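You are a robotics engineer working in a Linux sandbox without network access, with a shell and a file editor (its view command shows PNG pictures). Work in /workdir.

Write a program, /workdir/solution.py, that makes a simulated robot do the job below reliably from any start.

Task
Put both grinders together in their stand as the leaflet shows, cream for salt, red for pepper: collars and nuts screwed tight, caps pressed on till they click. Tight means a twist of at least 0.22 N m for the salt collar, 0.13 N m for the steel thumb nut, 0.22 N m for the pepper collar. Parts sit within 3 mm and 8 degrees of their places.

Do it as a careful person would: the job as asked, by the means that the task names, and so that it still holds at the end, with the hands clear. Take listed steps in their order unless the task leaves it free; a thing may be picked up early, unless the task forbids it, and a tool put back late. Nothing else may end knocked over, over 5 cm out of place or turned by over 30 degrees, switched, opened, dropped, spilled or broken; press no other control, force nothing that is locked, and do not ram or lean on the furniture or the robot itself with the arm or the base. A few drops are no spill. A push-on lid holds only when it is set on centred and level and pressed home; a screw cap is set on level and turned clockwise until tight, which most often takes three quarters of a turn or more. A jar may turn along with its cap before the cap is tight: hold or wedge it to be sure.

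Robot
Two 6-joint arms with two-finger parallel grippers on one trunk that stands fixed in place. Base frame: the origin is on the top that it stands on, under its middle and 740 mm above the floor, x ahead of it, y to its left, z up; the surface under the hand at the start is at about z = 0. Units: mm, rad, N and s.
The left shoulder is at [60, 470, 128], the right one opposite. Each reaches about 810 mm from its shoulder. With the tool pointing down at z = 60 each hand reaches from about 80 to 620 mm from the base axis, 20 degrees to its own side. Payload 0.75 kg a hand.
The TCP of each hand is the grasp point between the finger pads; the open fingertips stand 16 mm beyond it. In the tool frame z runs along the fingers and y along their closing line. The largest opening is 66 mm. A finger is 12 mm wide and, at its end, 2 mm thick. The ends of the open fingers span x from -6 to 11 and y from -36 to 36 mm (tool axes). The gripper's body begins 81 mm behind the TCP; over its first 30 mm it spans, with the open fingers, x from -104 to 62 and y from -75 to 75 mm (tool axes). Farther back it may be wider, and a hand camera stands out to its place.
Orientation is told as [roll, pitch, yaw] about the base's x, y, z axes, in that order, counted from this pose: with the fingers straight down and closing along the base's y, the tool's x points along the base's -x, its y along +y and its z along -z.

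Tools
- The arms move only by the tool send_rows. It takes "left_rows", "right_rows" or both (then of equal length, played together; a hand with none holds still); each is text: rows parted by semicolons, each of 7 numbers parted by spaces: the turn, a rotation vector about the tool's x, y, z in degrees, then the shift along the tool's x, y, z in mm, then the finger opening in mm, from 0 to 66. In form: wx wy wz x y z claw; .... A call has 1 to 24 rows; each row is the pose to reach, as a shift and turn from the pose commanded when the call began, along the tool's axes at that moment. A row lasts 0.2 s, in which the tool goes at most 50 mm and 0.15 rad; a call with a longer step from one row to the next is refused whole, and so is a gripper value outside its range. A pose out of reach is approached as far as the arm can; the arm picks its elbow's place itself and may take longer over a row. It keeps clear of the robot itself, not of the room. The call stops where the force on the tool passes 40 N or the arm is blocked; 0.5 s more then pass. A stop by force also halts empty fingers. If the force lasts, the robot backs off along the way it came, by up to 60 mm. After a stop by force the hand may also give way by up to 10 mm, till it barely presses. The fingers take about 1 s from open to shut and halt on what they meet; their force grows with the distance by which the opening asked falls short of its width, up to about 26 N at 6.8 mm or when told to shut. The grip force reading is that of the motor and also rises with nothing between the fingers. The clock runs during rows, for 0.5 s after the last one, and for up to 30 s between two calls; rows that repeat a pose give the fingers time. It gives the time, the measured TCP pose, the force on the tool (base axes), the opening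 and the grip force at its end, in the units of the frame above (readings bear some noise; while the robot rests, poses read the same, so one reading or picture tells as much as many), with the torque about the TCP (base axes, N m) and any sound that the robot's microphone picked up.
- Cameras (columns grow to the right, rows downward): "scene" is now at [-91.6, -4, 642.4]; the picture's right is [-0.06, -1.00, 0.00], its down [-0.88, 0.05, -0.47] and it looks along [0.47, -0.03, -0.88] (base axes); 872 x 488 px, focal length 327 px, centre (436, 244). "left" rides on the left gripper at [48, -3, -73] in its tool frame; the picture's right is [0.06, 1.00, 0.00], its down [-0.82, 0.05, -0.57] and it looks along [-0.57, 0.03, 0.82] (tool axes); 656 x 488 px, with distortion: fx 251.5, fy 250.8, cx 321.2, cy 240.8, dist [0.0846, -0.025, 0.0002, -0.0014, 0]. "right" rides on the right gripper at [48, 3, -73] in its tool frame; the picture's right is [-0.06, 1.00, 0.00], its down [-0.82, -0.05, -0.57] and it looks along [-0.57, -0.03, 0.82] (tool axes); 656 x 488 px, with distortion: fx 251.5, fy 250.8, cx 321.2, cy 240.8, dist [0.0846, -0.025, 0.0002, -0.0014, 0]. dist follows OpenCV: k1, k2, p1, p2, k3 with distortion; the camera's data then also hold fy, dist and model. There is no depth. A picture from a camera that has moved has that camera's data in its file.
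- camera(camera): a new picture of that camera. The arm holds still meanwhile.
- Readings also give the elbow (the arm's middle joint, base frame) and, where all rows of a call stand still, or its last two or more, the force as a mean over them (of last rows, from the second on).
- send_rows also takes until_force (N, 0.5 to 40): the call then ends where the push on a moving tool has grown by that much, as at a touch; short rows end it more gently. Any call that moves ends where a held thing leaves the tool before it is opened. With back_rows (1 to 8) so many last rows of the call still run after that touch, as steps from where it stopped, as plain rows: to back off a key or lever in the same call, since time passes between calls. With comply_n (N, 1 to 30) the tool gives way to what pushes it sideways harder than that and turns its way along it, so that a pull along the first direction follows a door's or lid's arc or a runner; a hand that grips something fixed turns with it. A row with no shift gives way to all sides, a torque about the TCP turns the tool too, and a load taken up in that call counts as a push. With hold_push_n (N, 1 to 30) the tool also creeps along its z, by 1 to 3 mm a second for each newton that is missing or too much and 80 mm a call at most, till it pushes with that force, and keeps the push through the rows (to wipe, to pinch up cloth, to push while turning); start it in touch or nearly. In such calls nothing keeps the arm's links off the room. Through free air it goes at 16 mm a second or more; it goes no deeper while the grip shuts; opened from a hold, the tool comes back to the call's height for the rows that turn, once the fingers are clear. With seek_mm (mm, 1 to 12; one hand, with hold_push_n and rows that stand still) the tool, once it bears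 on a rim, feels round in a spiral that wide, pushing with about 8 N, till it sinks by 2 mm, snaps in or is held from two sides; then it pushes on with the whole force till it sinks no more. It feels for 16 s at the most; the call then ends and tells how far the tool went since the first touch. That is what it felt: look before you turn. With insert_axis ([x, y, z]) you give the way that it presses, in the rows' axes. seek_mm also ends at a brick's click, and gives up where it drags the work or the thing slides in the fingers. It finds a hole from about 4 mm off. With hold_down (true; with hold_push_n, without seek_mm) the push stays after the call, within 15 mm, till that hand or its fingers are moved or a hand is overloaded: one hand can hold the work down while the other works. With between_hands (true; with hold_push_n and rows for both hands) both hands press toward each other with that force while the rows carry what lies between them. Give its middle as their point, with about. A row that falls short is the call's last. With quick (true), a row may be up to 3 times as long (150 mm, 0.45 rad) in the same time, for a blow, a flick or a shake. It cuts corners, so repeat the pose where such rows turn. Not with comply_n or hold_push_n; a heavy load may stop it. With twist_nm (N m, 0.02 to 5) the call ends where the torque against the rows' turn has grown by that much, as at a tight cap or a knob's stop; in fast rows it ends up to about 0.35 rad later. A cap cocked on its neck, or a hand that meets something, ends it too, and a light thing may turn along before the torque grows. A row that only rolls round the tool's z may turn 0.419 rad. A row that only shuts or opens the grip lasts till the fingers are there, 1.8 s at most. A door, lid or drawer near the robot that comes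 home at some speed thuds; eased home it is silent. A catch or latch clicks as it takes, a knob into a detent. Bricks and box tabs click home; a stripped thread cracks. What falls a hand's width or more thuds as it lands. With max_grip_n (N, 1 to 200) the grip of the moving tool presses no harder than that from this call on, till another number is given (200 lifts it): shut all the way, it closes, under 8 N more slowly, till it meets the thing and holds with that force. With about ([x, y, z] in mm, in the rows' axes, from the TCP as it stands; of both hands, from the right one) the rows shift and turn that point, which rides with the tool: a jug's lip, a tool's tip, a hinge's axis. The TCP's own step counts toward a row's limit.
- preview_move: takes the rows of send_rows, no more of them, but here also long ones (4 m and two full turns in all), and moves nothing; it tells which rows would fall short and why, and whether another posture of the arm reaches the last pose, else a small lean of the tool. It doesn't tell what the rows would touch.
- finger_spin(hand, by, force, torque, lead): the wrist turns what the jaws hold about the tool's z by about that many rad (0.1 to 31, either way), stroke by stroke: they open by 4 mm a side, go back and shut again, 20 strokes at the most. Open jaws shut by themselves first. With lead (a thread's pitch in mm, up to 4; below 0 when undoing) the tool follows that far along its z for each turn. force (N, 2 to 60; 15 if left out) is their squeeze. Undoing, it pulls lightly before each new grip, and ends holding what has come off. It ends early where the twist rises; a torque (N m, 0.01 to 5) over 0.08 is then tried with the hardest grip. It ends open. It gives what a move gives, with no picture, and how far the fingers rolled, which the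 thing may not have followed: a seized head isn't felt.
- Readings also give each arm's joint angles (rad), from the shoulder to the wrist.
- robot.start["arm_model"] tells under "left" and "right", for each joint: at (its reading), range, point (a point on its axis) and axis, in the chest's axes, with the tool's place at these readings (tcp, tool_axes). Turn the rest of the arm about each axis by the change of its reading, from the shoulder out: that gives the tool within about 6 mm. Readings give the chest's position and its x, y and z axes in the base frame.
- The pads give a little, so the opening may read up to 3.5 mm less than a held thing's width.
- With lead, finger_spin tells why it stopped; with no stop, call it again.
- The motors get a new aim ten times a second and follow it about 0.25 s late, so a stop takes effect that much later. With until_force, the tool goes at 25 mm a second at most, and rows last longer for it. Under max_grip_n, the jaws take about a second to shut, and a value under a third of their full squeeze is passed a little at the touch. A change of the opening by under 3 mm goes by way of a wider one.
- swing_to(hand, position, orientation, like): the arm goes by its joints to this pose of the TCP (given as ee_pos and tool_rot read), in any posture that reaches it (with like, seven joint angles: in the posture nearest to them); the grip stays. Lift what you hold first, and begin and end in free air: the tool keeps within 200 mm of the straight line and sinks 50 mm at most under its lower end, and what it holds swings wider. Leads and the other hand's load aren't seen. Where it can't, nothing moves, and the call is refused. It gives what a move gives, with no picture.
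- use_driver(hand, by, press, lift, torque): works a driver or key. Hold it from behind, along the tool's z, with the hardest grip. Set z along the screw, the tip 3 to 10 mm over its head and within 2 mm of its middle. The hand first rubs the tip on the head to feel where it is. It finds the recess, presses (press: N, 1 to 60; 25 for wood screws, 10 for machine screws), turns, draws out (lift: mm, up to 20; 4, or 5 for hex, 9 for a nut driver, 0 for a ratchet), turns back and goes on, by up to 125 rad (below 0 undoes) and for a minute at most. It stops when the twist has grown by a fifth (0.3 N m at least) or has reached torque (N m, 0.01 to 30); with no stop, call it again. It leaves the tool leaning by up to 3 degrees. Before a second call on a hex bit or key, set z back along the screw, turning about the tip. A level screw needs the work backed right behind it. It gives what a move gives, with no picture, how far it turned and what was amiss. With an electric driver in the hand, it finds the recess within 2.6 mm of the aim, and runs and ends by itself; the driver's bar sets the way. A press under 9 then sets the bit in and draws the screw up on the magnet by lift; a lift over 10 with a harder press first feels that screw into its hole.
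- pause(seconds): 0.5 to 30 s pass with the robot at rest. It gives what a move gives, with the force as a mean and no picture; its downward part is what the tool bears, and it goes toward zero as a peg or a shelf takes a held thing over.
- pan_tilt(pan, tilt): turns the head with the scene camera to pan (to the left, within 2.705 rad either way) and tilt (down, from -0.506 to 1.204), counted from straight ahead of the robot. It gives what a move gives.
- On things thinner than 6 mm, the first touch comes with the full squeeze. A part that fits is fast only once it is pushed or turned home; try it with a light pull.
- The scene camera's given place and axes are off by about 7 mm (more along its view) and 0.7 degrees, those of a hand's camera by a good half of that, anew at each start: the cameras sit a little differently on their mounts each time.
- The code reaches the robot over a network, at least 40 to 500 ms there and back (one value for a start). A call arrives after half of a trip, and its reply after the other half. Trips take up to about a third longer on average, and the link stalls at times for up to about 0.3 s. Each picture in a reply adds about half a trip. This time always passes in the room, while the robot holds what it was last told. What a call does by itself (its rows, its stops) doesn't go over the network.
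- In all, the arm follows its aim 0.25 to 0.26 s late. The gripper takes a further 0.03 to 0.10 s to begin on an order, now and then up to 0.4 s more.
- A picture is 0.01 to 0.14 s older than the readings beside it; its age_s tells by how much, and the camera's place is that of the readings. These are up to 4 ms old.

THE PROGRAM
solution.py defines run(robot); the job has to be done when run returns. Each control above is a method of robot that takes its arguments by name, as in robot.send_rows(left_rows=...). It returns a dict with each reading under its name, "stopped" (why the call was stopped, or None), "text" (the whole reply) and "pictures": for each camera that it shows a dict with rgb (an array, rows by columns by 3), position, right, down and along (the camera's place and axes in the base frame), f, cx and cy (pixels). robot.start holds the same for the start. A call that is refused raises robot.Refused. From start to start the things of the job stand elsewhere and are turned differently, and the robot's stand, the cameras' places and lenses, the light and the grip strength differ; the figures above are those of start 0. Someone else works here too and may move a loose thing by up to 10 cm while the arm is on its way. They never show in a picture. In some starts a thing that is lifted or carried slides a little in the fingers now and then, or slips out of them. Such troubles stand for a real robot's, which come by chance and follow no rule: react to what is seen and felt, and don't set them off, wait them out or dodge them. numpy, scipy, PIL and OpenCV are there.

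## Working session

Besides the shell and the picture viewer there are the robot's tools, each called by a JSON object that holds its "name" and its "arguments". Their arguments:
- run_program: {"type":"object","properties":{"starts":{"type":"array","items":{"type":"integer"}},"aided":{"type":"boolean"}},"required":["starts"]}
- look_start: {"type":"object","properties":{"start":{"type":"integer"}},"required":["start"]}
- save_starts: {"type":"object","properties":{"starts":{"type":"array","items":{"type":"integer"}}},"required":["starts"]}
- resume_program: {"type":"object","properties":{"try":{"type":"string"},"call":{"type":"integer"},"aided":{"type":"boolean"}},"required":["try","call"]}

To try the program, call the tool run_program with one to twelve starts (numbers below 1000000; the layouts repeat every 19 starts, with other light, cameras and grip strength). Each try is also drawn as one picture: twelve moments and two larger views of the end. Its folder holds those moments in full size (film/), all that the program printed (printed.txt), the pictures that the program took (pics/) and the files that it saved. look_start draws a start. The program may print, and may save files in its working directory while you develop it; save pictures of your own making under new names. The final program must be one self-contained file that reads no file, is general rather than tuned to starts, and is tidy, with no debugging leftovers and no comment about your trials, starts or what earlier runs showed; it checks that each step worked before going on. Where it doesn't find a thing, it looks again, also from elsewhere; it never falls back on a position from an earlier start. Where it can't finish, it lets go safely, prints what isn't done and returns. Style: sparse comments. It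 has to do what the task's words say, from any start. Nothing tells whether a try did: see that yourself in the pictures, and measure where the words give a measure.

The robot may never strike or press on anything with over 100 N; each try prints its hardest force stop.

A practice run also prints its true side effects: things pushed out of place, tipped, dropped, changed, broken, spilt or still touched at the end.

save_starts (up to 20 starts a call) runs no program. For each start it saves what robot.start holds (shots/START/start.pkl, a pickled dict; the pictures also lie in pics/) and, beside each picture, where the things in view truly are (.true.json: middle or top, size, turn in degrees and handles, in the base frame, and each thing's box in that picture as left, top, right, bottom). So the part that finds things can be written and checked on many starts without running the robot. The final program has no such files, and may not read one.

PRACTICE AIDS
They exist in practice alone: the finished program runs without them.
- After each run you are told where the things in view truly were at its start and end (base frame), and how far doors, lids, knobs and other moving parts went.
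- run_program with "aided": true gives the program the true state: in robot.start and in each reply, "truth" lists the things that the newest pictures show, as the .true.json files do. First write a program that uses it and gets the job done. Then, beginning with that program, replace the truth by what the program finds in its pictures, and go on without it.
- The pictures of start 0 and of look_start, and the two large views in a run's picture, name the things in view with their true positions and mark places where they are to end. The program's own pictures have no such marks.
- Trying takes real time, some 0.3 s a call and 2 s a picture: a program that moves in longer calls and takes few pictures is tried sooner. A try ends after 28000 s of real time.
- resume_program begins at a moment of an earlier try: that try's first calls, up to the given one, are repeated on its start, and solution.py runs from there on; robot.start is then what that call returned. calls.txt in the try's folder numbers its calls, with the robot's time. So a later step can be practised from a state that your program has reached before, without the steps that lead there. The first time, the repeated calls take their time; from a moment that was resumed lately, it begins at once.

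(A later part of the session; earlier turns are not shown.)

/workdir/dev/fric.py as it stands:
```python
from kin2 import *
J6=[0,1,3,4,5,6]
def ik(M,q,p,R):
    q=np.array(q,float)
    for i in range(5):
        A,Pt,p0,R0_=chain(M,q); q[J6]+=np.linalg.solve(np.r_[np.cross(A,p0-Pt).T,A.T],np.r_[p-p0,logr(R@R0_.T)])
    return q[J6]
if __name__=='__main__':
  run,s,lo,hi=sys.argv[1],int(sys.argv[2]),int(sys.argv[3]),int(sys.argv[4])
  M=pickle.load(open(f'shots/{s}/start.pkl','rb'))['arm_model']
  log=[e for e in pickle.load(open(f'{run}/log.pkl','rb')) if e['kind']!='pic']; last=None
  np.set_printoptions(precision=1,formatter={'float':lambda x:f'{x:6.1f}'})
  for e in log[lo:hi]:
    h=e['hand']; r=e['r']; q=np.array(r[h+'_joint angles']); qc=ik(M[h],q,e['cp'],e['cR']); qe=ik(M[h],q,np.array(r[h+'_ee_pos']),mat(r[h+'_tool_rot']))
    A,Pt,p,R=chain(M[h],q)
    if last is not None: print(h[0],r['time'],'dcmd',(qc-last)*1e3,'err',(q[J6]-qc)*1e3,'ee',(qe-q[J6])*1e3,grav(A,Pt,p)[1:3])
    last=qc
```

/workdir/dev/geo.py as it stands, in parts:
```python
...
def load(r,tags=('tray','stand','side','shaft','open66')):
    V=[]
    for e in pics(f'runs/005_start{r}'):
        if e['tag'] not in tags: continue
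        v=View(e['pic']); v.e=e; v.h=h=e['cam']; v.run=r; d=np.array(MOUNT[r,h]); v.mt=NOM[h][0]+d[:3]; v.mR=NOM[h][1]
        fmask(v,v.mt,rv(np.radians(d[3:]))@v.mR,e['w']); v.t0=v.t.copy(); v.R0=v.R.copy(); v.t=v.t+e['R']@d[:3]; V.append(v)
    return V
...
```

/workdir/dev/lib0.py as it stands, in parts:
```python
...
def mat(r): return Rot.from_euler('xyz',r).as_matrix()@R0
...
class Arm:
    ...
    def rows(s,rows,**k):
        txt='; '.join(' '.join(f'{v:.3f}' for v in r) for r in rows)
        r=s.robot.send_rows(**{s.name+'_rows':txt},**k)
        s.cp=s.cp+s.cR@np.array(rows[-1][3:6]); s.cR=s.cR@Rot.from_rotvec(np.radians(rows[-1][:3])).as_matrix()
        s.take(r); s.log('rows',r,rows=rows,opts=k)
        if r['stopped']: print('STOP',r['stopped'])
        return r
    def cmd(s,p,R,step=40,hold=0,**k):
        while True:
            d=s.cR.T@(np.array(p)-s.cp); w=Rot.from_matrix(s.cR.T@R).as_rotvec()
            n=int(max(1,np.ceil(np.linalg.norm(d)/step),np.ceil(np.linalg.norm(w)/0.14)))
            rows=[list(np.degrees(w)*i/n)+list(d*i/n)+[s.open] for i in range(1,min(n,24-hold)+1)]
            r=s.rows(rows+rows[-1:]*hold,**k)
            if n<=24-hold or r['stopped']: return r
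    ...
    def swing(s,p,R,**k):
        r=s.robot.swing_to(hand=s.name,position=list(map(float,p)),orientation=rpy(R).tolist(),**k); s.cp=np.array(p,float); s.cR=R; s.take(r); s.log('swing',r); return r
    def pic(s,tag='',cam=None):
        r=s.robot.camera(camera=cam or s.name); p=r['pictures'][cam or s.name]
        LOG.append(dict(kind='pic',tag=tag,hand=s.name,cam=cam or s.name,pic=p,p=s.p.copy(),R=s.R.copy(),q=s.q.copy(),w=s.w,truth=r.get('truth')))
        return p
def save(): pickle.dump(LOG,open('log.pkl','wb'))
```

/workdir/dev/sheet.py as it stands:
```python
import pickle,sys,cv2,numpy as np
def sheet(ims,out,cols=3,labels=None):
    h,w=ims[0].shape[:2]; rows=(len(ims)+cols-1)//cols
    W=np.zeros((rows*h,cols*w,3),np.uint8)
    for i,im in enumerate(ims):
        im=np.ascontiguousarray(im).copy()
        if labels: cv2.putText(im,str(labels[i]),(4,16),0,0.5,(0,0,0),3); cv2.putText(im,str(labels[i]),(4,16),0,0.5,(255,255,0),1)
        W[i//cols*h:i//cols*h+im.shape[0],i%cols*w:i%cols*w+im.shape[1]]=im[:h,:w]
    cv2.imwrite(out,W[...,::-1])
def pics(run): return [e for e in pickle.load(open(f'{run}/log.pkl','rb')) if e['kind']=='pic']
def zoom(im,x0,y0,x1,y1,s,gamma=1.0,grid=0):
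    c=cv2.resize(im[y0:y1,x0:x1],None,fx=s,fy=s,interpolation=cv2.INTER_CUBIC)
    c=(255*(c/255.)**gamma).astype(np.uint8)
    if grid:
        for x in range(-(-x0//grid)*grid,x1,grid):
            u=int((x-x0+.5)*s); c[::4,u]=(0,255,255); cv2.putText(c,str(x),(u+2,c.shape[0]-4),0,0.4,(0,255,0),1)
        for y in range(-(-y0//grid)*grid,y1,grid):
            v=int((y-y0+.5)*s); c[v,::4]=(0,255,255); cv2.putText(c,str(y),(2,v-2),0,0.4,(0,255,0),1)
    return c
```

```bash
cd /workdir; python3 - <<'E'
import pickle,json
d=pickle.load(open('shots/0/start.pkl','rb'))
for k,v in d.items():
    if k not in('pictures','text'): print(k,v)
print(d['text'][:1500])
E
ls shots/0 shots/0/pics; ls runs/003_start2 runs/003_start2/pics; ls pics
```

```text
stopped None
time 0.0
left_ee_pos [286.0, 37.7, 261.4]
left_tool_rot [0.014, 0.007, -0.005]
left_ft_force [-0.6, 0.3, 0.1]
left_torque [0.0, -0.01, 0.02]
left_grip_width 66.0
left_grip_force 0.0
left_joint angles [1.089, 0.576, 0.0, 0.604, 0.002, 1.977, 1.084]
left_elbow [158.9, 281.0, 347.1]
right_ee_pos [346.2, -280.9, 213.5]
right_tool_rot [-0.009, 0.012, 0.002]
right_ft_force [0.2, 0.0, -0.3]
right_torque [0.01, 0.03, 0.02]
right_grip_width 66.0
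right_grip_force 0.0
right_joint angles [0.585, -0.042, 0.0, 1.67, 0.0, 1.531, 0.581]
right_elbow [98.9, -444.0, 430.1]
chest position [-0.0, 0.0, 128.0]
chest axes [[1.0, 0.0, 0.0], [0.0, 1.0, 0.0], [0.0, 0.0, 1.0]]
head pan, tilt [-0.058, 1.077]
arm_model {'left': {'at': [1.08926, 0.57666, 0.0, 0.60441, 0.00087, 1.97693, 1.08402], 'range': [[-3.05433, 3.05433], [-1.81514, 1.22173], [0.0, 0.0], [0.03491, 3.10669], [-3.05433, 3.05433], [-1.8326, 2.19911], [-3.05433, 3.05433]], 'point': [[60.0, 470.0, -48.0], [60.0, 470.0, 0.0], [60.0, 470.0, 0.0], [158.9, 280.8, 219.1], [244.6, 116.8, 295.0], [287.4, 34.8, 333.0], [286.5, 36.3, 228.3]], 'axis': [[0.0, 0.0, -1.0], [0.8863, 0.4631, 0.0], [0.0, 0.0, 0.0], [0.8863, 0.4631, 0.0], [-0.4284, 0.8198, -0.3799], [0.8864, 0.4628, -0.0009], [0.0084, -0.0142, 0.9999]], 'slides': [False, False, False, False, False, False, False], 'tcp': [285.8, 37.7, 133.3], 'tool_axes': [[-1.0, 0.0047, 0.0077], [0.0048, 0.9999, 0.0141], [-0.0076, 0.0142, -0.9999]]}, 'right': {'at': [0.58434, -0.04224, 0.0, 1.66976, 0.0, 1.5303, 0.58085], 'range': [[-3.05433, 3.05433], [-1.81514, 1.22173], [0.0, 0.0], [0.03491, 3.10669], [-3.05433, 3.05433], [-1.8326, 2.19911], [-3.05433, 3.05433]], 'point': [[60.0, -470.0, -48.0], [60.0, -470.0, 0.0], [60.0, -470.0, 0.0], [99.0, -444.2, 302.3], [265.6, -334.0, 291.0], [348.9, -279.0, 285.3], [347.5, -279.9, 180.6]], 'axis': [[0.0, 0.0, 1.0], [-0.5516, 0.8341, 0.0], [0.0, 0.0, 0.0], [-0.5516, 0.8341, 0.0], [0.8328, 0.5507, -0.0566], [-0.5516, 0.8341, 0.0], [-0.0134, -0.0088, -0.9999]], 'slides': [False, False, False, False, False, False, False], 'tcp': [346.3, -280.7, 85.6], 'tool_axes': [[-0.9999, -0.0026, 0.0127], [-0.0027, 1.0, -0.0088], [-0.0126, -0.0088, -0.9999]]}}
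time: 0.0
left_ee_pos: [286.0, 37.7, 261.4]
left_tool_rot: [0.014, 0.007, -0.005]
left_ft_force: [-0.6, 0.3, 0.1]
left_torque: [0.0, -0.01, 0.02]
left_grip_width: 66.0
left_grip_force: 0.0
left_joint angles: [1.089, 0.576, 0.0, 0.604, 0.002, 1.977, 1.084]
left_elbow: [158.9, 281.0, 347.1]
right_ee_pos: [346.2, -280.9, 213.5]
right_tool_rot: [-0.009, 0.012, 0.002]
right_ft_force: [0.2, 0.0, -0.3]
right_torque: [0.01, 0.03, 0.02]
right_grip_width: 66.0
right_grip_force: 0.0
right_joint angles: [0.585, -0.042, 0.0, 1.67, 0.0, 1.531, 0.581]
right_elbow: [98.9, -444.0, 430.1]
chest position: [-0.0, 0.0, 128.0]
chest axes: [[1.0, 0.0, 0.0], [0.0, 1.0, 0.0], [0.0, 0.0, 1.0]]
head pan, tilt: [-0.058, 1.077]
shots/0:
pics
start.pkl

shots/0/pics:
000_left.json
000_left.png
000_left.true.json
000_right.json
000_right.png
000_right.true.json
000_scene.json
000_scene.png
000_scene.true.json
runs/003_start2:
calls.txt
film
film.png
pics
printed.txt
solution.py

runs/003_start2/pics:
000_left.json
000_left.png
000_right.json
000_right.png
000_scene.json
000_scene.png
003_left.json
003_left.png
005_left.json
005_left.png
010_left.json
010_left.png
014_right.json
014_right.png
016_right.json
016_right.png
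018_right.json
018_right.png
022_right.json
022_right.png
024_right.json
024_right.png
a.png
all0.png
all1.png
all2.png
b.png
leaf0.png
leaf1.png
```

```bash
cd /workdir; python3 - <<'E'
import sys; sys.path.insert(0,'dev')
from sheet import *
P=pics('runs/005_start9')
sheet([P[i]['pic']['rgb'] for i in (1,5,28,36,38,75)],'pics/a.png',3)
E
```

```text
(no output)
```

View /workdir/pics/a.png

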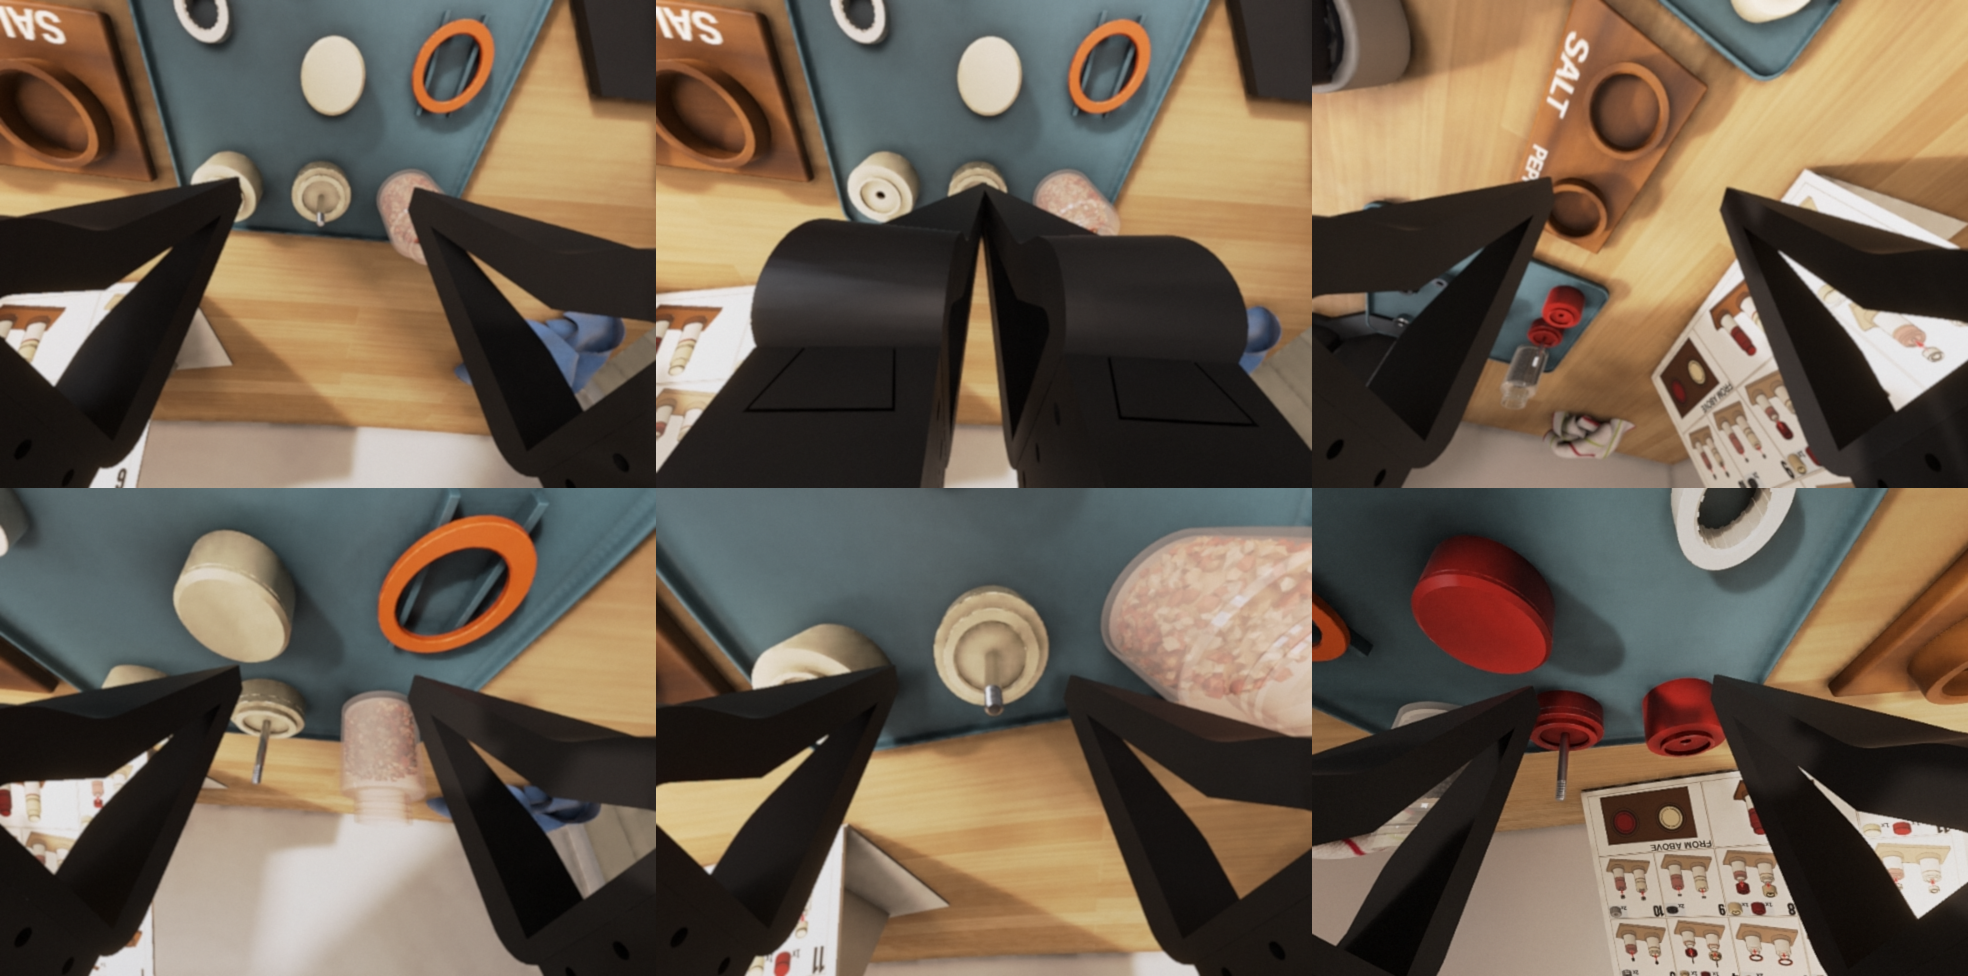

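View /workdir/runs/003_start2/pics/leaf0.png

```text
The path /workdir/runs/003_start2/pics/leaf0.png does not exist. Please provide a valid path.
```

```bash
cd /workdir; ls pics; python3 -c "
import cv2
for n in ('leaf0','leaf1'):
    print(cv2.imread('pics/%s.png'%n).shape)
"
```

```text
a.png
all0.png
all1.png
all2.png
b.png
leaf0.png
leaf1.png
(1464, 1968, 3)
(1464, 1968, 3)
```

View /workdir/pics/leaf0.png

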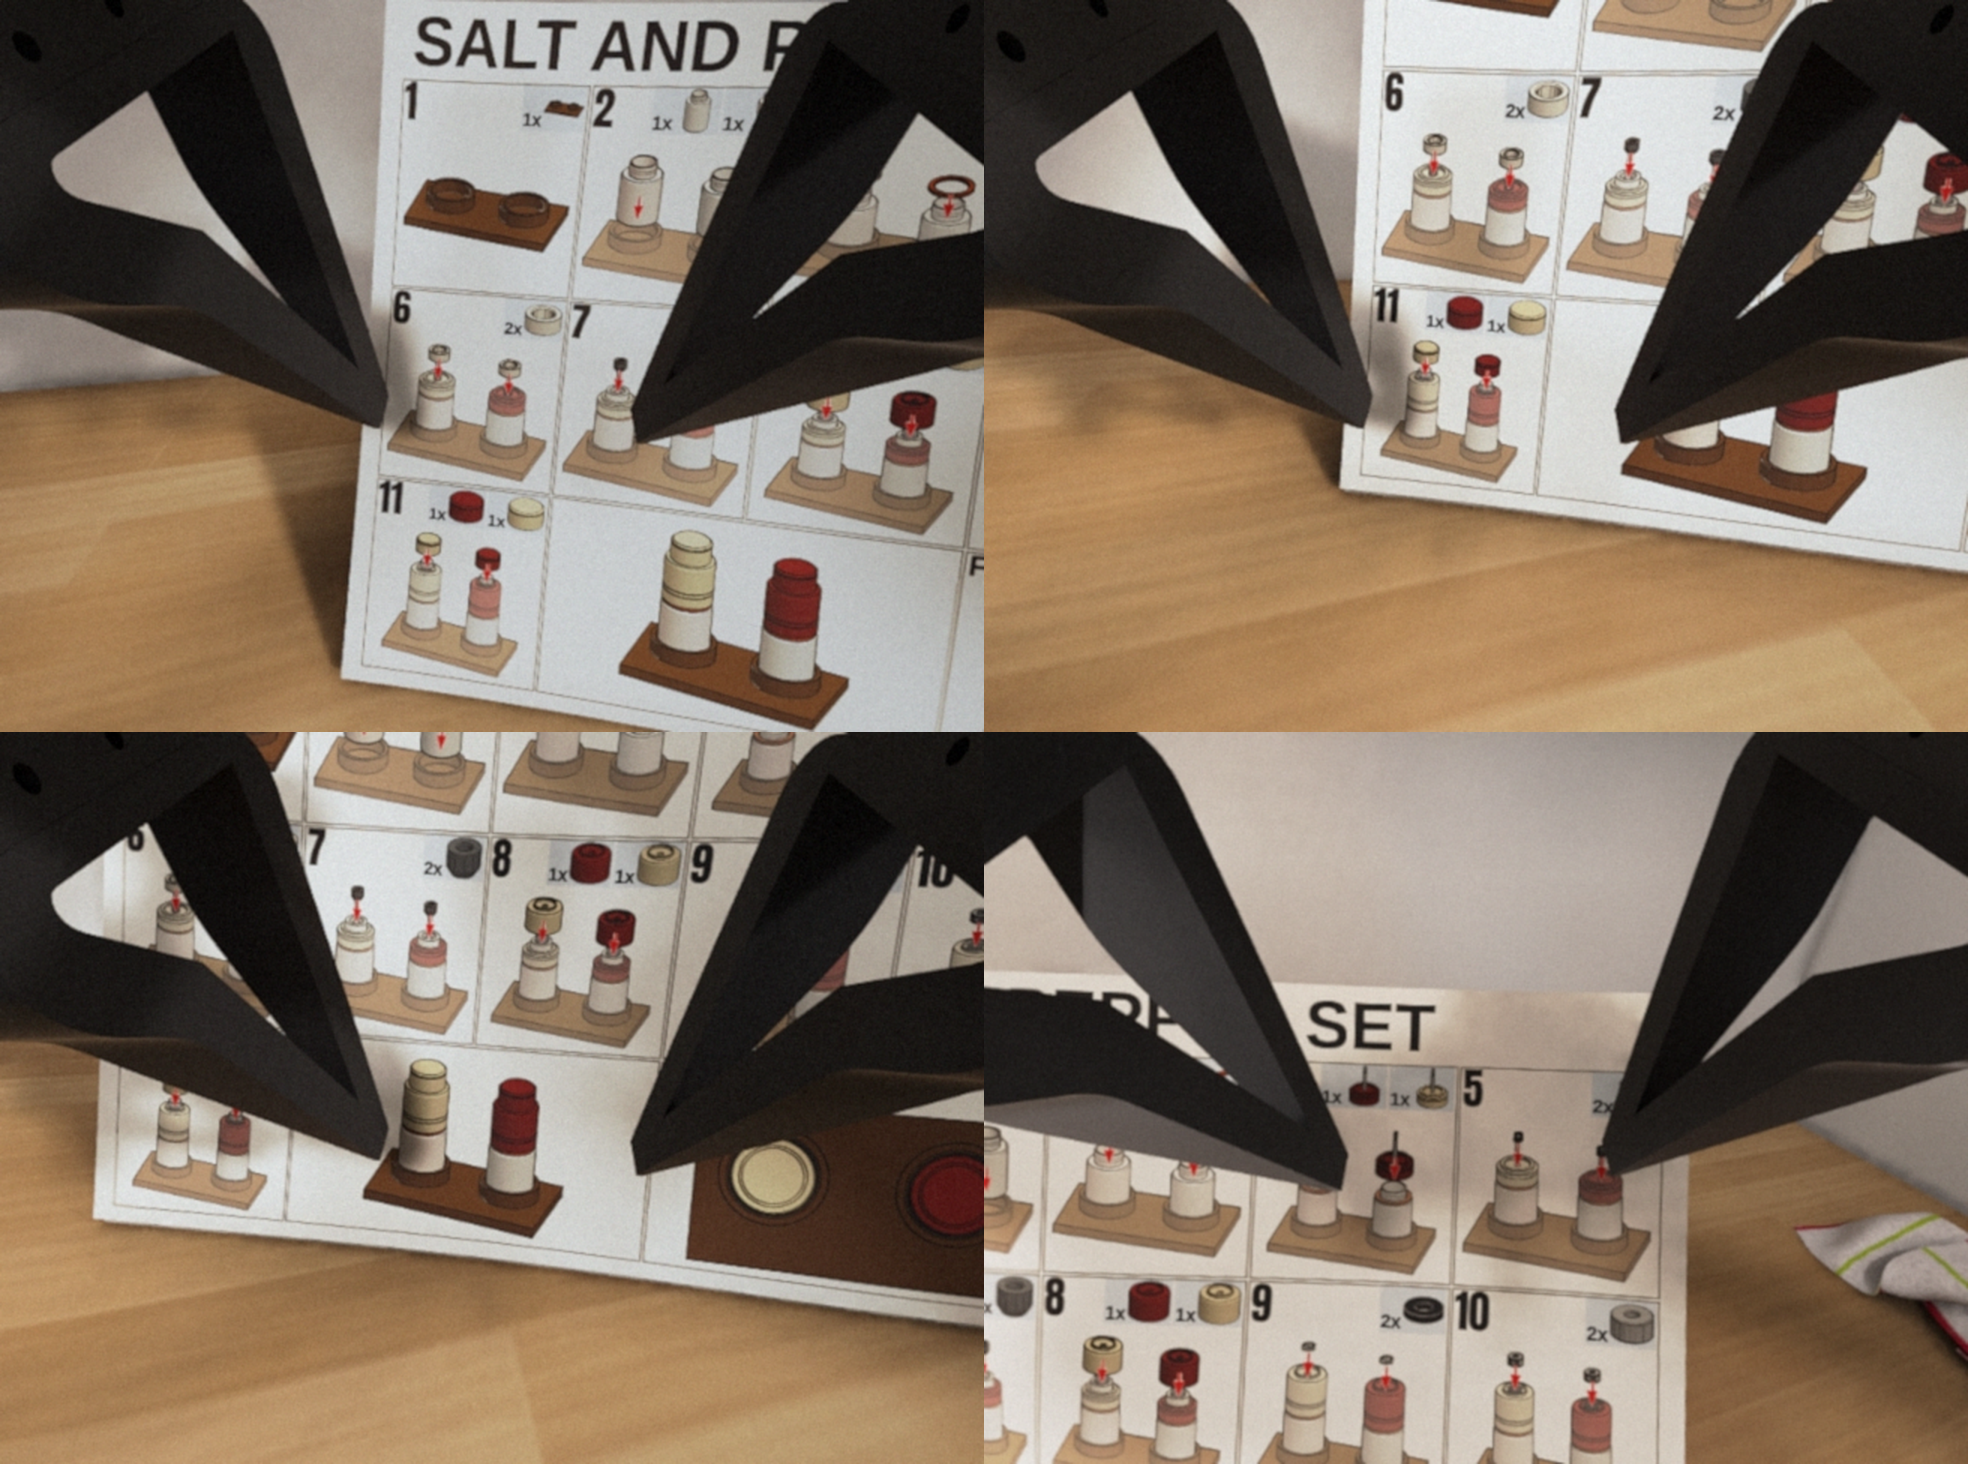

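```bash
cd /workdir; cat > dev/e3.py <<'E'
def run(robot):
    import os
    print(os.getcwd(), os.path.exists('/workdir/dev/lib0.py'), os.cpu_count())
    L,Rr=Arm(robot,'left'),Arm(robot,'right')
    t0=time.time()
    try:
        L.swing([200,200,230],mat([0,0,0]))
        Rr.swing([200,-280,230],mat([0,0,0]))
        for A,s,p in ((L,1,[190,40,200]),(Rr,-1,[120,-240,130])):
            R=mat([0,0,-s*0.5]); A.cmd(p,R)
            rad=np.array([p[0]-60,p[1]-s*470,0.]); rad/=np.linalg.norm(rad); tan=np.array([-rad[1],rad[0],0]); up=np.array([0,0,1.])
            A.cmd(A.cp-20*up,R); A.cmd(A.cp,R); A.cmd(A.cp,R,hold=5); A.cmd(A.cp,R,hold=15)
            for d,n in ((-1*up,5),(2*up,10),(-2*up,10),(.6*tan,8),(-.6*tan,8),(1.5*rad,8),(-1.5*rad,8)):
                for i in range(n): A.cmd(A.cp+d,R)
            A.cmd(A.cp,R,hold=5)
            for k in range(3):
                A.cmd(A.cp+20*up+3*tan*(-1)**k,R)
                A.cmd(A.cp-20*up,R,step=[40,5,1][k]); A.cmd(A.cp,R,hold=3)
            for k in range(3):
                A.cmd(A.cp+10*up*(-1)**k+5*tan*(-1)**k,R)
                A.rows([list(np.array([.5,.5,.5])*(1-i/20)*np.cos(i*np.pi/2))+list((1-i/20)*np.array([4*np.cos(i*np.pi/2),4*np.sin(i*np.pi/2),14*np.cos(i*np.pi/2)]))+[66] for i in range(21)])
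            for i in range(6): A.cmd(A.cp,Rot.from_rotvec([0,0,.003]).as_matrix()@A.cR)
            for i in range(6): A.cmd(A.cp,Rot.from_rotvec([0,0,-.003]).as_matrix()@A.cR)
            print('t',time.time()-t0,A.r['time'])
        # look at the left gripper from the right camera
        L.cmd([200,60,170],mat([0,0,-np.pi/2]))
        Rr.cmd([200,-240,200],mat([0,0,0]))
        Rr.swing([190,-130,120],Rot.from_rotvec([1.0,0,0]).as_matrix()@mat([0,0,np.pi/2]))
        Rr.pic('other')
        L.cmd([200,60,170],mat([0,0,0])); Rr.pic('other'); L.pic('scene','scene')
        L.cmd([200,60,170],mat([0,0,.8])); Rr.pic('other')
        print(Rr.r['text'])
    finally: save()
E
cat dev/lib0.py dev/e3.py > solution.py
```

```text
(no output)
```

{"name": "run_program", "arguments": {"starts": [9]}}

```text
start 9: the program ran to its end; ended at 292 s after 191 calls; force stops 0; side effects: none; picture: runs/006_start9/film.png
truly, at the start (base frame, mm): grinder stand middle [200.0, -4.0, 15.0], turned -91.0 degrees; rock salt jar middle [250.0, 318.0, 43.0], turned -90.0 degrees; jar seal middle [155.0, 318.0, 13.0], turned -90.0 degrees; burr spring middle [65.0, 160.0, 9.0], turned -90.0 degrees; ring burr middle [140.0, 160.0, 11.0], turned -90.0 degrees; cone burr middle [102.0, 200.0, 11.0], turned -90.0 degrees; salt twist head middle [250.0, 162.0, 21.0], turned -90.0 degrees; nylon washer middle [65.0, 240.0, 13.0], turned -90.0 degrees; peppercorn jar middle [250.0, -358.0, 43.0], turned -90.0 degrees; jar seal middle [155.0, -358.0, 13.0], turned -90.0 degrees; burr spring middle [65.0, -200.0, 9.0], turned -90.0 degrees; ring burr middle [140.0, -200.0, 11.0], turned -90.0 degrees; cone burr middle [102.0, -240.0, 11.0], turned -90.0 degrees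; pepper twist head middle [250.0, -202.0, 21.0], turned -90.0 degrees; nylon washer middle [65.0, -280.0, 13.0], turned -90.0 degrees; salt collar middle [250.0, 240.0, 34.0], turned -90.0 degrees
truly, at the end (base frame, mm): grinder stand middle [200.0, -4.0, 15.0], turned -91.0 degrees; rock salt jar middle [250.0, 318.0, 43.0], turned -90.0 degrees; jar seal middle [155.0, 318.0, 13.0], turned -90.0 degrees; burr spring middle [65.0, 160.0, 9.0], turned -90.0 degrees; ring burr middle [140.0, 160.0, 11.0], turned -90.0 degrees; cone burr middle [102.0, 200.0, 11.0], turned -90.0 degrees; salt twist head middle [250.0, 162.0, 21.0], turned -90.0 degrees; nylon washer middle [65.0, 240.0, 13.0], turned -90.0 degrees; peppercorn jar middle [250.0, -358.0, 43.0], turned -90.0 degrees; jar seal middle [155.0, -358.0, 13.0], turned -90.0 degrees; burr spring middle [65.0, -200.0, 9.0], turned -90.0 degrees; ring burr middle [140.0, -200.0, 11.0], turned -90.0 degrees; cone burr middle [102.0, -240.0, 11.0], turned -90.0 degrees; pepper twist head middle [250.0, -202.0, 21.0], turned -90.0 degrees; nylon washer middle [65.0, -280.0, 13.0], turned -90.0 degrees; salt collar middle [250.0, 240.0, 34.0], turned -90.0 degrees
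/workdir/runs/006_start9 True 2
t 191.93103623390198 140.1
t 336.6605498790741 275.3
time: 283.2
left_ee_pos: [198.7, 59.2, 157.5]
left_tool_rot: [-0.011, 0.03, -1.565]
left_ft_force: [0.8, -4.1, 0.4]
left_torque: [0.06, 0.01, 0.02]
left_grip_width: 66.0
left_grip_force: 0.1
left_joint angles: [1.244, 0.29, 0.0, 1.419, 0.0, 1.464, -0.321]
left_elbow: [106.0, 335.2, 399.0]
right_ee_pos: [189.6, -130.0, 118.9]
right_tool_rot: [-0.005, -0.997, 1.574]
right_ft_force: [0.3, 0.0, -0.9]
right_torque: [-0.04, -0.01, -0.03]
right_grip_width: 66.0
right_grip_force: 0.2
right_joint angles: [0.927, -0.202, 0.0, 2.532, -1.436, -0.532, 1.025]
right_elbow: [59.0, -472.0, 434.0]
chest position: [0.1, 0.0, 128.1]
chest axes: [[1.0, 0.0, 0.0], [0.0, 1.0, 0.0], [0.0, 0.0, 1.0]]
head pan, tilt: [-0.061, 1.169]
```

```bash
cd /workdir; ls -la --time-style=full-iso runs/006_start9 runs/006_start9/pics | head -40; head -20 runs/006_start9/calls.txt | cut -c1-200; python3 dev/fric.py runs/006_start9 9 1 96 | cut -c1-115
```

```text
runs/006_start9:
total 5908
drwxr-xr-x 4 agent agent    4096 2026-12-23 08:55:57.039214644 +0000 .
drwxr-xr-x 9 agent agent    4096 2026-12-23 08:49:43.535231418 +0000 ..
-rw-r--r-- 1 agent agent    4002 1970-01-01 00:00:00.000000000 +0000 calls.txt
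drwxr-xr-x 2 agent agent    4096 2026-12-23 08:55:57.031214645 +0000 film
-rw-r--r-- 1 agent agent 1423280 1970-01-01 00:00:00.000000000 +0000 film.png
-rw-r--r-- 1 agent agent 4588661 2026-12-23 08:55:40.259215398 +0000 log.pkl
drwxr-xr-x 2 agent agent    4096 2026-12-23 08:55:40.241825941 +0000 pics
-rw-r--r-- 1 agent agent     802 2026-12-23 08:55:40.251215398 +0000 printed.txt
-rw-r--r-- 1 agent agent    4225 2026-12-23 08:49:43.541662791 +0000 solution.py

runs/006_start9/pics:
total 3116
drwxr-xr-x 2 agent agent   4096 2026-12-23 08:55:40.241825941 +0000 .
drwxr-xr-x 4 agent agent   4096 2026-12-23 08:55:57.039214644 +0000 ..
-rw-r--r-- 1 agent agent    270 1970-01-01 00:00:00.000000000 +0000 000_left.json
-rw-r--r-- 1 agent agent 367436 1970-01-01 00:00:00.000000000 +0000 000_left.png
-rw-r--r-- 1 agent agent    274 1970-01-01 00:00:00.000000000 +0000 000_right.json
-rw-r--r-- 1 agent agent 395886 1970-01-01 00:00:00.000000000 +0000 000_right.png
-rw-r--r-- 1 agent agent    195 1970-01-01 00:00:00.000000000 +0000 000_scene.json
-rw-r--r-- 1 agent agent 582889 1970-01-01 00:00:00.000000000 +0000 000_scene.png
-rw-r--r-- 1 agent agent    274 1970-01-01 00:00:00.000000000 +0000 219_right.json
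-rw-r--r-- 1 agent agent 398220 1970-01-01 00:00:00.000000000 +0000 219_right.png
-rw-r--r-- 1 agent agent    273 1970-01-01 00:00:00.000000000 +0000 221_right.json
-rw-r--r-- 1 agent agent 403862 1970-01-01 00:00:00.000000000 +0000 221_right.png
-rw-r--r-- 1 agent agent    195 1970-01-01 00:00:00.000000000 +0000 222_scene.json
-rw-r--r-- 1 agent agent 586569 1970-01-01 00:00:00.000000000 +0000 222_scene.png
-rw-r--r-- 1 agent agent    272 1970-01-01 00:00:00.000000000 +0000 224_right.json
-rw-r--r-- 1 agent agent 403849 1970-01-01 00:00:00.000000000 +0000 224_right.png
1 2.5 s swing_to
2 4.3 s swing_to
3 6.5 s send_rows
4 7.8 s send_rows
5 9.1 s send_rows
6 11.3 s send_rows
7 15.5 s send_rows
8 16.7 s send_rows
9 18.0 s send_rows
10 19.2 s send_rows
11 20.5 s send_rows
12 21.7 s send_rows
13 22.9 s send_rows
14 24.2 s send_rows
15 25.4 s send_rows
16 26.7 s send_rows
17 28.0 s send_rows
18 29.2 s send_rows
19 30.4 s send_rows
20 31.6 s send_rows
l 6.5 dcmd [ 341.3  720.2 -727.9   -0.1    7.6 -158.6] err [  -1.1    7.1   17.2    1.5   -6.4    5.6] ee [  -0.0  
l 7.8 dcmd [  -0.0    1.2   64.8    0.0  -66.1   -0.0] err [  -1.1    5.8    3.4    1.5    2.7    1.7] ee [  -0.1  
l 9.1 dcmd [   0.0    0.0   -0.0   -0.0    0.0    0.0] err [  -1.1    5.8    5.4    1.5    0.7    1.7] ee [   0.5  
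l 11.3 dcmd [   0.0   -0.0    0.0    0.0    0.0    0.0] err [  -1.1    5.8    6.4    1.5    0.7    1.7] ee [   0.2 
l 15.5 dcmd [  -0.0    0.0   -0.0   -0.0    0.0   -0.0] err [  -1.1    7.8    8.4    1.5    0.7    1.7] ee [   0.5 
l 16.7 dcmd [  -0.0    0.2    3.1    0.0   -3.2   -0.0] err [  -1.1    7.7    5.4    1.5   -0.1    1.7] ee [  -0.1 
l 18.0 dcmd [  -0.0    0.2    3.0    0.0   -3.2   -0.0] err [  -1.1    7.5    4.3   -0.5    0.2    1.7] ee [   0.4 
l 19.2 dcmd [  -0.0    0.2    3.0    0.0   -3.2   -0.0] err [  -1.1    7.2    3.3   -0.5   -0.6    1.7] ee [   0.2 
l 20.5 dcmd [  -0.0    0.2    3.0    0.0   -3.2   -0.0] err [  -1.1    7.0    1.3   -0.5    2.6    1.7] ee [   0.7 
l 21.7 dcmd [  -0.0    0.2    3.0    0.0   -3.2   -0.0] err [  -1.1    6.8    0.3   -0.5    2.8    1.7] ee [   0.6 
l 22.9 dcmd [   0.0   -0.5   -6.0   -0.0    6.5    0.0] err [  -1.1    7.2    6.3   -0.5   -3.6    0.7] ee [   0.5 
l 24.2 dcmd [   0.0   -0.4   -6.1   -0.0    6.5    0.0] err [   0.9    7.7   12.4   -0.5   -3.1    0.7] ee [  -2.0 
l 25.4 dcmd [   0.0   -0.4   -6.1   -0.0    6.5    0.0] err [   0.9   10.0   18.5   -0.5   -6.6    0.6] ee [  -1.8 
l 26.7 dcmd [   0.0   -0.3   -6.2   -0.0    6.5    0.0] err [   0.9   10.3   15.7   -0.5   -6.1    0.6] ee [  -0.9 
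l 28.0 dcmd [   0.0   -0.3   -6.3   -0.0    6.5    0.0] err [   0.9   10.6   14.0   -0.5   -3.6    0.6] ee [  -0.8 
l 29.2 dcmd [   0.0   -0.2   -6.3   -0.0    6.6    0.0] err [   0.9   10.8   15.3   -0.5   -3.2    0.6] ee [  -0.5 
l 30.4 dcmd [   0.0   -0.2   -6.4   -0.0    6.6    0.0] err [   0.9   11.0   15.7   -0.5   -2.8    0.6] ee [  -0.5 
l 31.6 dcmd [   0.0   -0.1   -6.5   -0.0    6.6    0.0] err [   0.9   11.1   17.2   -0.5   -4.4    0.6] ee [  -1.1 
l 32.9 dcmd [   0.0   -0.1   -6.5   -0.0    6.6    0.0] err [   0.9   11.2   16.7   -0.5   -4.0    0.6] ee [  -1.2 
l 34.1 dcmd [   0.0   -0.0   -6.6   -0.0    6.7    0.0] err [   0.9   11.2   16.4   -0.5   -1.6    0.6] ee [  -1.1 
l 35.4 dcmd [  -0.0    0.0    6.6    0.0   -6.7   -0.0] err [   0.9   11.2    9.7   -0.5    2.0    0.6] ee [  -0.9 
l 36.6 dcmd [  -0.0    0.1    6.5    0.0   -6.6   -0.0] err [   0.9   11.1    3.2   -0.5    2.6    0.6] ee [  -0.6 
l 37.8 dcmd [  -0.0    0.1    6.5    0.0   -6.6   -0.0] err [   0.9   11.0    0.7   -0.5    2.2    0.6] ee [  -1.2 
l 39.1 dcmd [  -0.0    0.2    6.4    0.0   -6.6   -0.0] err [   0.9   10.8    2.3   -0.5    1.8    0.6] ee [  -1.5 
l 40.3 dcmd [  -0.0    0.2    6.3    0.0   -6.6   -0.0] err [   0.9   10.6   -0.0   -0.5    3.4    0.6] ee [  -0.7 
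l 41.6 dcmd [  -0.0    0.3    6.3    0.0   -6.5   -0.0] err [   0.9   10.3   -3.3   -0.5    4.9    0.6] ee [  -1.0 
l 42.8 dcmd [  -0.0    0.3    6.2    0.0   -6.5   -0.0] err [   0.9   10.0    1.5   -0.5    0.4    0.6] ee [  -0.4 
l 44.1 dcmd [  -0.0    0.4    6.1    0.0   -6.5   -0.0] err [   0.9    9.7   -1.6   -0.5    1.9    0.7] ee [  -0.2 
l 45.3 dcmd [  -0.0    0.4    6.1    0.0   -6.5   -0.0] err [   0.9   10.2   -0.7   -0.5    3.4    0.7] ee [  -0.8 
l 46.6 dcmd [  -0.0    0.5    6.0    0.0   -6.5   -0.0] err [   0.9    9.8    0.3   -0.5    2.8    0.7] ee [  -1.2 
l 47.8 dcmd [  -1.3    0.0   -0.0   -0.0    0.0   -1.3] err [   2.2    9.8    2.3   -0.5    2.8    2.0] ee [  -1.6 
l 49.0 dcmd [  -1.3    0.0   -0.0   -0.0    0.0   -1.3] err [   3.6    9.8    2.3   -0.5    2.8    1.3] ee [  -1.3 
l 50.2 dcmd [  -1.3    0.0   -0.0   -0.0    0.0   -1.3] err [   4.9    9.8    2.3   -0.5    0.8    0.7] ee [  -1.0 
l 51.4 dcmd [  -1.3    0.0   -0.0   -0.0    0.0   -1.3] err [   6.2    9.8    4.4   -0.5    0.8    2.0] ee [  -1.1 
l 52.7 dcmd [  -1.3    0.0   -0.0   -0.0    0.0   -1.3] err [   5.6    9.8    4.4   -0.5    0.8    3.3] ee [   0.8 
l 53.9 dcmd [  -1.3    0.0   -0.0   -0.0    0.0   -1.3] err [   4.9    9.7    4.4   -0.5    0.8    2.7] ee [   0.1 
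l 55.1 dcmd [  -1.3    0.0   -0.0   -0.0    0.0   -1.3] err [   3.2    9.7    4.4   -0.5    0.8    1.0] ee [   0.6 
l 56.5 dcmd [  -1.3    0.0   -0.0   -0.0    0.0   -1.3] err [   4.6    9.7    5.5   -0.5    0.8    2.3] ee [   0.0 
l 57.8 dcmd [   1.3   -0.0    0.0    0.0   -0.0    1.3] err [   3.2    9.7    5.4   -0.5    0.8    1.0] ee [  -0.2 
l 59.0 dcmd [   1.3   -0.0    0.0    0.0   -0.0    1.3] err [   1.9    9.7    5.4   -0.5    0.8   -0.3] ee [  -0.8 
l 60.1 dcmd [   1.3   -0.0    0.0    0.0   -0.0    1.3] err [   0.6    9.8    5.4   -0.5   -1.2   -1.7] ee [  -0.8 
l 61.5 dcmd [   1.3   -0.0    0.0    0.0   -0.0    1.3] err [  -0.8    9.8    5.4   -0.5   -1.2   -3.0] ee [  -1.3 
l 62.7 dcmd [   1.3   -0.0    0.0    0.0   -0.0    1.3] err [  -2.1    9.8    7.3   -0.5   -1.2   -2.3] ee [  -1.1 
l 63.9 dcmd [   1.3   -0.0    0.0    0.0   -0.0    1.3] err [  -3.4   11.8    5.3   -0.5   -1.2   -3.7] ee [  -1.1 
l 65.1 dcmd [   1.3   -0.0    0.0    0.0   -0.0    1.3] err [  -3.8   11.8    5.3   -0.5   -1.2   -4.0] ee [   0.3 
l 66.5 dcmd [   1.3   -0.0    0.0    0.0   -0.0    1.3] err [  -5.1   11.8    5.3   -0.5   -1.2   -5.3] ee [   0.5 
l 67.7 dcmd [   0.0    5.4   -8.2   -0.0    2.7    0.0] err [  -3.1    6.4   12.5   -0.5   -3.9   -3.3] ee [   0.2 
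l 68.9 dcmd [   0.0    5.5   -8.2   -0.0    2.8    0.0] err [  -3.1    4.9   16.7   -0.5   -4.7   -3.3] ee [  -0.6 
l 70.1 dcmd [   0.0    5.5   -8.3   -0.0    2.8    0.0] err [  -3.1    2.4   20.0   -0.5   -5.5   -3.3] ee [   0.5 
l 71.4 dcmd [   0.0    5.5   -8.4   -0.0    2.8    0.0] err [  -3.1    5.9   16.4   -0.5   -5.3   -3.3] ee [   0.6 
l 72.7 dcmd [   0.0    5.5   -8.4   -0.0    2.9    0.0] err [  -3.1    7.4   13.8   -0.5   -4.2   -3.3] ee [   0.3 
l 73.9 dcmd [   0.0    5.6   -8.5   -0.0    2.9    0.0] err [  -1.1    8.8   12.3   -0.5   -2.1   -3.4] ee [  -1.3 
l 75.2 dcmd [   0.0    5.6   -8.6   -0.0    3.0    0.0] err [  -1.1    5.2   15.8   -0.5   -3.1   -3.4] ee [  -1.1 
l 76.4 dcmd [   0.0    5.6   -8.6   -0.0    3.0    0.0] err [  -1.1    6.6   11.4   -0.5   -3.1   -3.4] ee [  -0.7 
l 77.5 dcmd [  -0.0   -5.6    8.6    0.0   -3.0   -0.0] err [  -1.1   12.2    2.8   -0.5   -0.1   -3.4] ee [  -0.8 
l 78.8 dcmd [  -0.0   -5.6    8.6    0.0   -3.0   -0.0] err [  -1.1   17.8   -3.7   -0.5    2.9   -3.4] ee [  -0.7 
l 80.1 dcmd [  -0.0   -5.6    8.5    0.0   -2.9   -0.0] err [  -1.1   23.4   -1.2   -0.5    2.8   -3.3] ee [  -0.5 
l 81.3 dcmd [  -0.0   -5.5    8.4    0.0   -2.9   -0.0] err [  -1.1   28.9    0.4   -0.5    1.7   -3.3] ee [  -0.8 
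l 82.6 dcmd [  -0.0   -5.5    8.4    0.0   -2.8   -0.0] err [  -1.1   32.4   -3.0   -0.5    4.5   -3.3] ee [  -0.8 
l 83.8 dcmd [  -0.0   -5.5    8.3    0.0   -2.8   -0.0] err [  -1.1   32.9   -0.3   -0.5    4.3   -3.3] ee [  -0.6 
l 85.0 dcmd [  -0.0   -5.5    8.2    0.0   -2.8   -0.0] err [  -1.1   31.4   -0.5   -0.5    5.1   -3.3] ee [  -0.2 
l 86.2 dcmd [  -0.0   -5.4    8.2    0.0   -2.7   -0.0] err [  -1.1   30.8    0.3   -0.5    2.8   -1.3] ee [  -1.2 
l 88.4 dcmd [   0.0    0.0   -0.0   -0.0    0.0    0.0] err [  -1.1   30.8    2.3   -0.5    0.8   -1.3] ee [  -0.9 
l 89.6 dcmd [  -6.7   -2.4  -63.1   -0.0   65.5   -6.6] err [   5.6   30.2   20.4   -0.5   -6.7    1.3] ee [  -0.8 
l 90.9 dcmd [  -0.0    2.4   63.0    0.0  -65.5   -0.0] err [   3.6   25.8    4.4   -0.5    2.8    1.3] ee [   0.6 
l 92.7 dcmd [   0.0   -0.0    0.0   -0.0    0.0    0.0] err [   3.6   25.8    7.4   -0.5    0.8    1.3] ee [   0.4 
l 94.0 dcmd [   6.7   -2.5  -63.0    0.0   65.5    6.7] err [  -3.1   26.2   18.4   -0.5   -6.6   -3.4] ee [   0.2 
l 95.8 dcmd [  -0.0    2.4   63.0    0.0  -65.5   -0.0] err [  -1.1   23.8    2.3   -0.5    2.8   -1.3] ee [  -1.6 
l 97.6 dcmd [   0.0   -0.0    0.0    0.0    0.0    0.0] err [  -1.1   22.8    2.3   -0.5    0.8   -1.3] ee [  -1.5 
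l 98.8 dcmd [  -6.7   -2.4  -63.1   -0.0   65.5   -6.6] err [   3.6   25.2   25.4   -0.5  -10.7    1.3] ee [   0.9 
l 103.9 dcmd [  -0.0    2.4   63.0    0.0  -65.5   -0.0] err [   1.6   20.8   -1.6   -0.5    4.8    0.3] ee [   0.4
l 105.7 dcmd [   0.0    0.0    0.0    0.0    0.0    0.0] err [   1.6   20.8   -1.6   -0.5    4.8    0.3] ee [   0.3
l 107.0 dcmd [ -11.1   -1.6  -31.0   -0.0   32.6  -11.1] err [   2.7   22.3   19.4   -0.5   -6.8    0.4] ee [  -0.2
l 112.2 dcmd [   0.0   -0.0    0.0    0.0   -0.0    0.0] err [  -1.3   20.3    2.4    1.5    1.2   -1.6] ee [   0.1
l 113.4 dcmd [  11.1    1.6   31.0    0.0  -32.6   11.1] err [  -5.4   18.8   -2.6    1.5    4.8   -5.7] ee [   0.3
l 118.7 dcmd [   0.0    0.0    0.0   -0.0    0.0    0.0] err [  -1.4   18.8   11.4    1.5   -1.2   -1.7] ee [  -0.4
l 119.9 dcmd [ -11.1   -1.6  -31.0   -0.0   32.6  -11.1] err [   0.7   18.3   22.4    1.5   -5.8    0.4] ee [   0.7
l 125.2 dcmd [  -0.0    0.0    0.0   -0.0   -0.0   -0.0] err [  -1.3   18.3   12.4   -2.5   -5.8   -1.6] ee [   1.2
l 126.4 dcmd [  -0.0   -0.0    0.0    0.0   -0.0    3.0] err [  -1.3   18.3   12.4   -2.5   -5.8   -4.6] ee [   1.3
l 127.6 dcmd [  -0.0   -0.0    0.0    0.0   -0.0    3.0] err [  -1.3   18.3   12.4   -2.5   -5.8   -1.6] ee [   1.7
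l 129.0 dcmd [  -0.0   -0.0    0.0    0.0   -0.0    3.0] err [  -1.3   17.3   12.4   -2.5   -5.8   -4.6] ee [   1.0
l 130.2 dcmd [  -0.0   -0.0    0.0    0.0   -0.0    3.0] err [  -1.3   17.3   12.4   -2.5   -5.8   -7.6] ee [   1.0
l 131.4 dcmd [  -0.0   -0.0    0.0    0.0   -0.0    3.0] err [  -1.3   17.3   12.4   -2.5   -5.8   -3.6] ee [   1.3
l 132.6 dcmd [  -0.0   -0.0    0.0    0.0   -0.0    3.0] err [  -1.3   17.3   12.4   -2.5   -5.8   -6.6] ee [   1.3
l 133.8 dcmd [   0.0    0.0   -0.0   -0.0    0.0   -3.0] err [  -1.3   17.3   12.4   -2.5   -5.8   -3.6] ee [   1.0
l 135.0 dcmd [   0.0    0.0   -0.0   -0.0    0.0   -3.0] err [  -1.3   17.3   12.4   -0.5   -5.8   -0.6] ee [   1.2
l 136.2 dcmd [   0.0    0.0   -0.0   -0.0    0.0   -3.0] err [  -1.3   17.3   12.4   -0.5   -5.8    2.4] ee [   1.2
l 137.5 dcmd [   0.0    0.0   -0.0   -0.0    0.0   -3.0] err [  -1.3   17.3   10.4   -0.5    3.2   -0.6] ee [   0.9
l 138.8 dcmd [   0.0    0.0   -0.0   -0.0    0.0   -3.0] err [  -1.3   15.3   10.4   -0.5    3.2    2.4] ee [   1.0
l 140.1 dcmd [   0.0    0.0   -0.0   -0.0    0.0   -3.0] err [  -1.3   15.3   10.4   -0.5    3.2   -1.6] ee [   1.5
r 141.8 dcmd [  56.3 -657.3  966.9    0.1 -309.4   56.1] err [ -13.6   -6.4    0.5    2.4    7.6   -9.6] ee [  -0.3
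r 143.1 dcmd [  -0.0   27.9   48.0    0.0  -75.9   -0.0] err [ -13.6   -8.3    1.5    2.4    6.5   -9.6] ee [   0.2
r 144.4 dcmd [  -0.0   -0.0    0.0    0.0    0.0   -0.0] err [ -13.6   -6.3    2.5    2.4    4.5   -9.6] ee [   0.5
r 146.6 dcmd [   0.0   -0.0    0.0   -0.0   -0.0    0.0] err [ -13.6   -6.3    4.5    2.4    4.5   -9.6] ee [   0.7
```

```bash
cd /workdir; python3 - <<'E'
import sys; sys.path.insert(0,'dev')
from sheet import *
P=pics('runs/006_start9')
sheet([cv2.rotate(p['pic']['rgb'],cv2.ROTATE_180) if p['cam']!='scene' else p['pic']['rgb'][:,108:764] for p in P],'pics/a.png',2)
E
```

```text
(no output)
```

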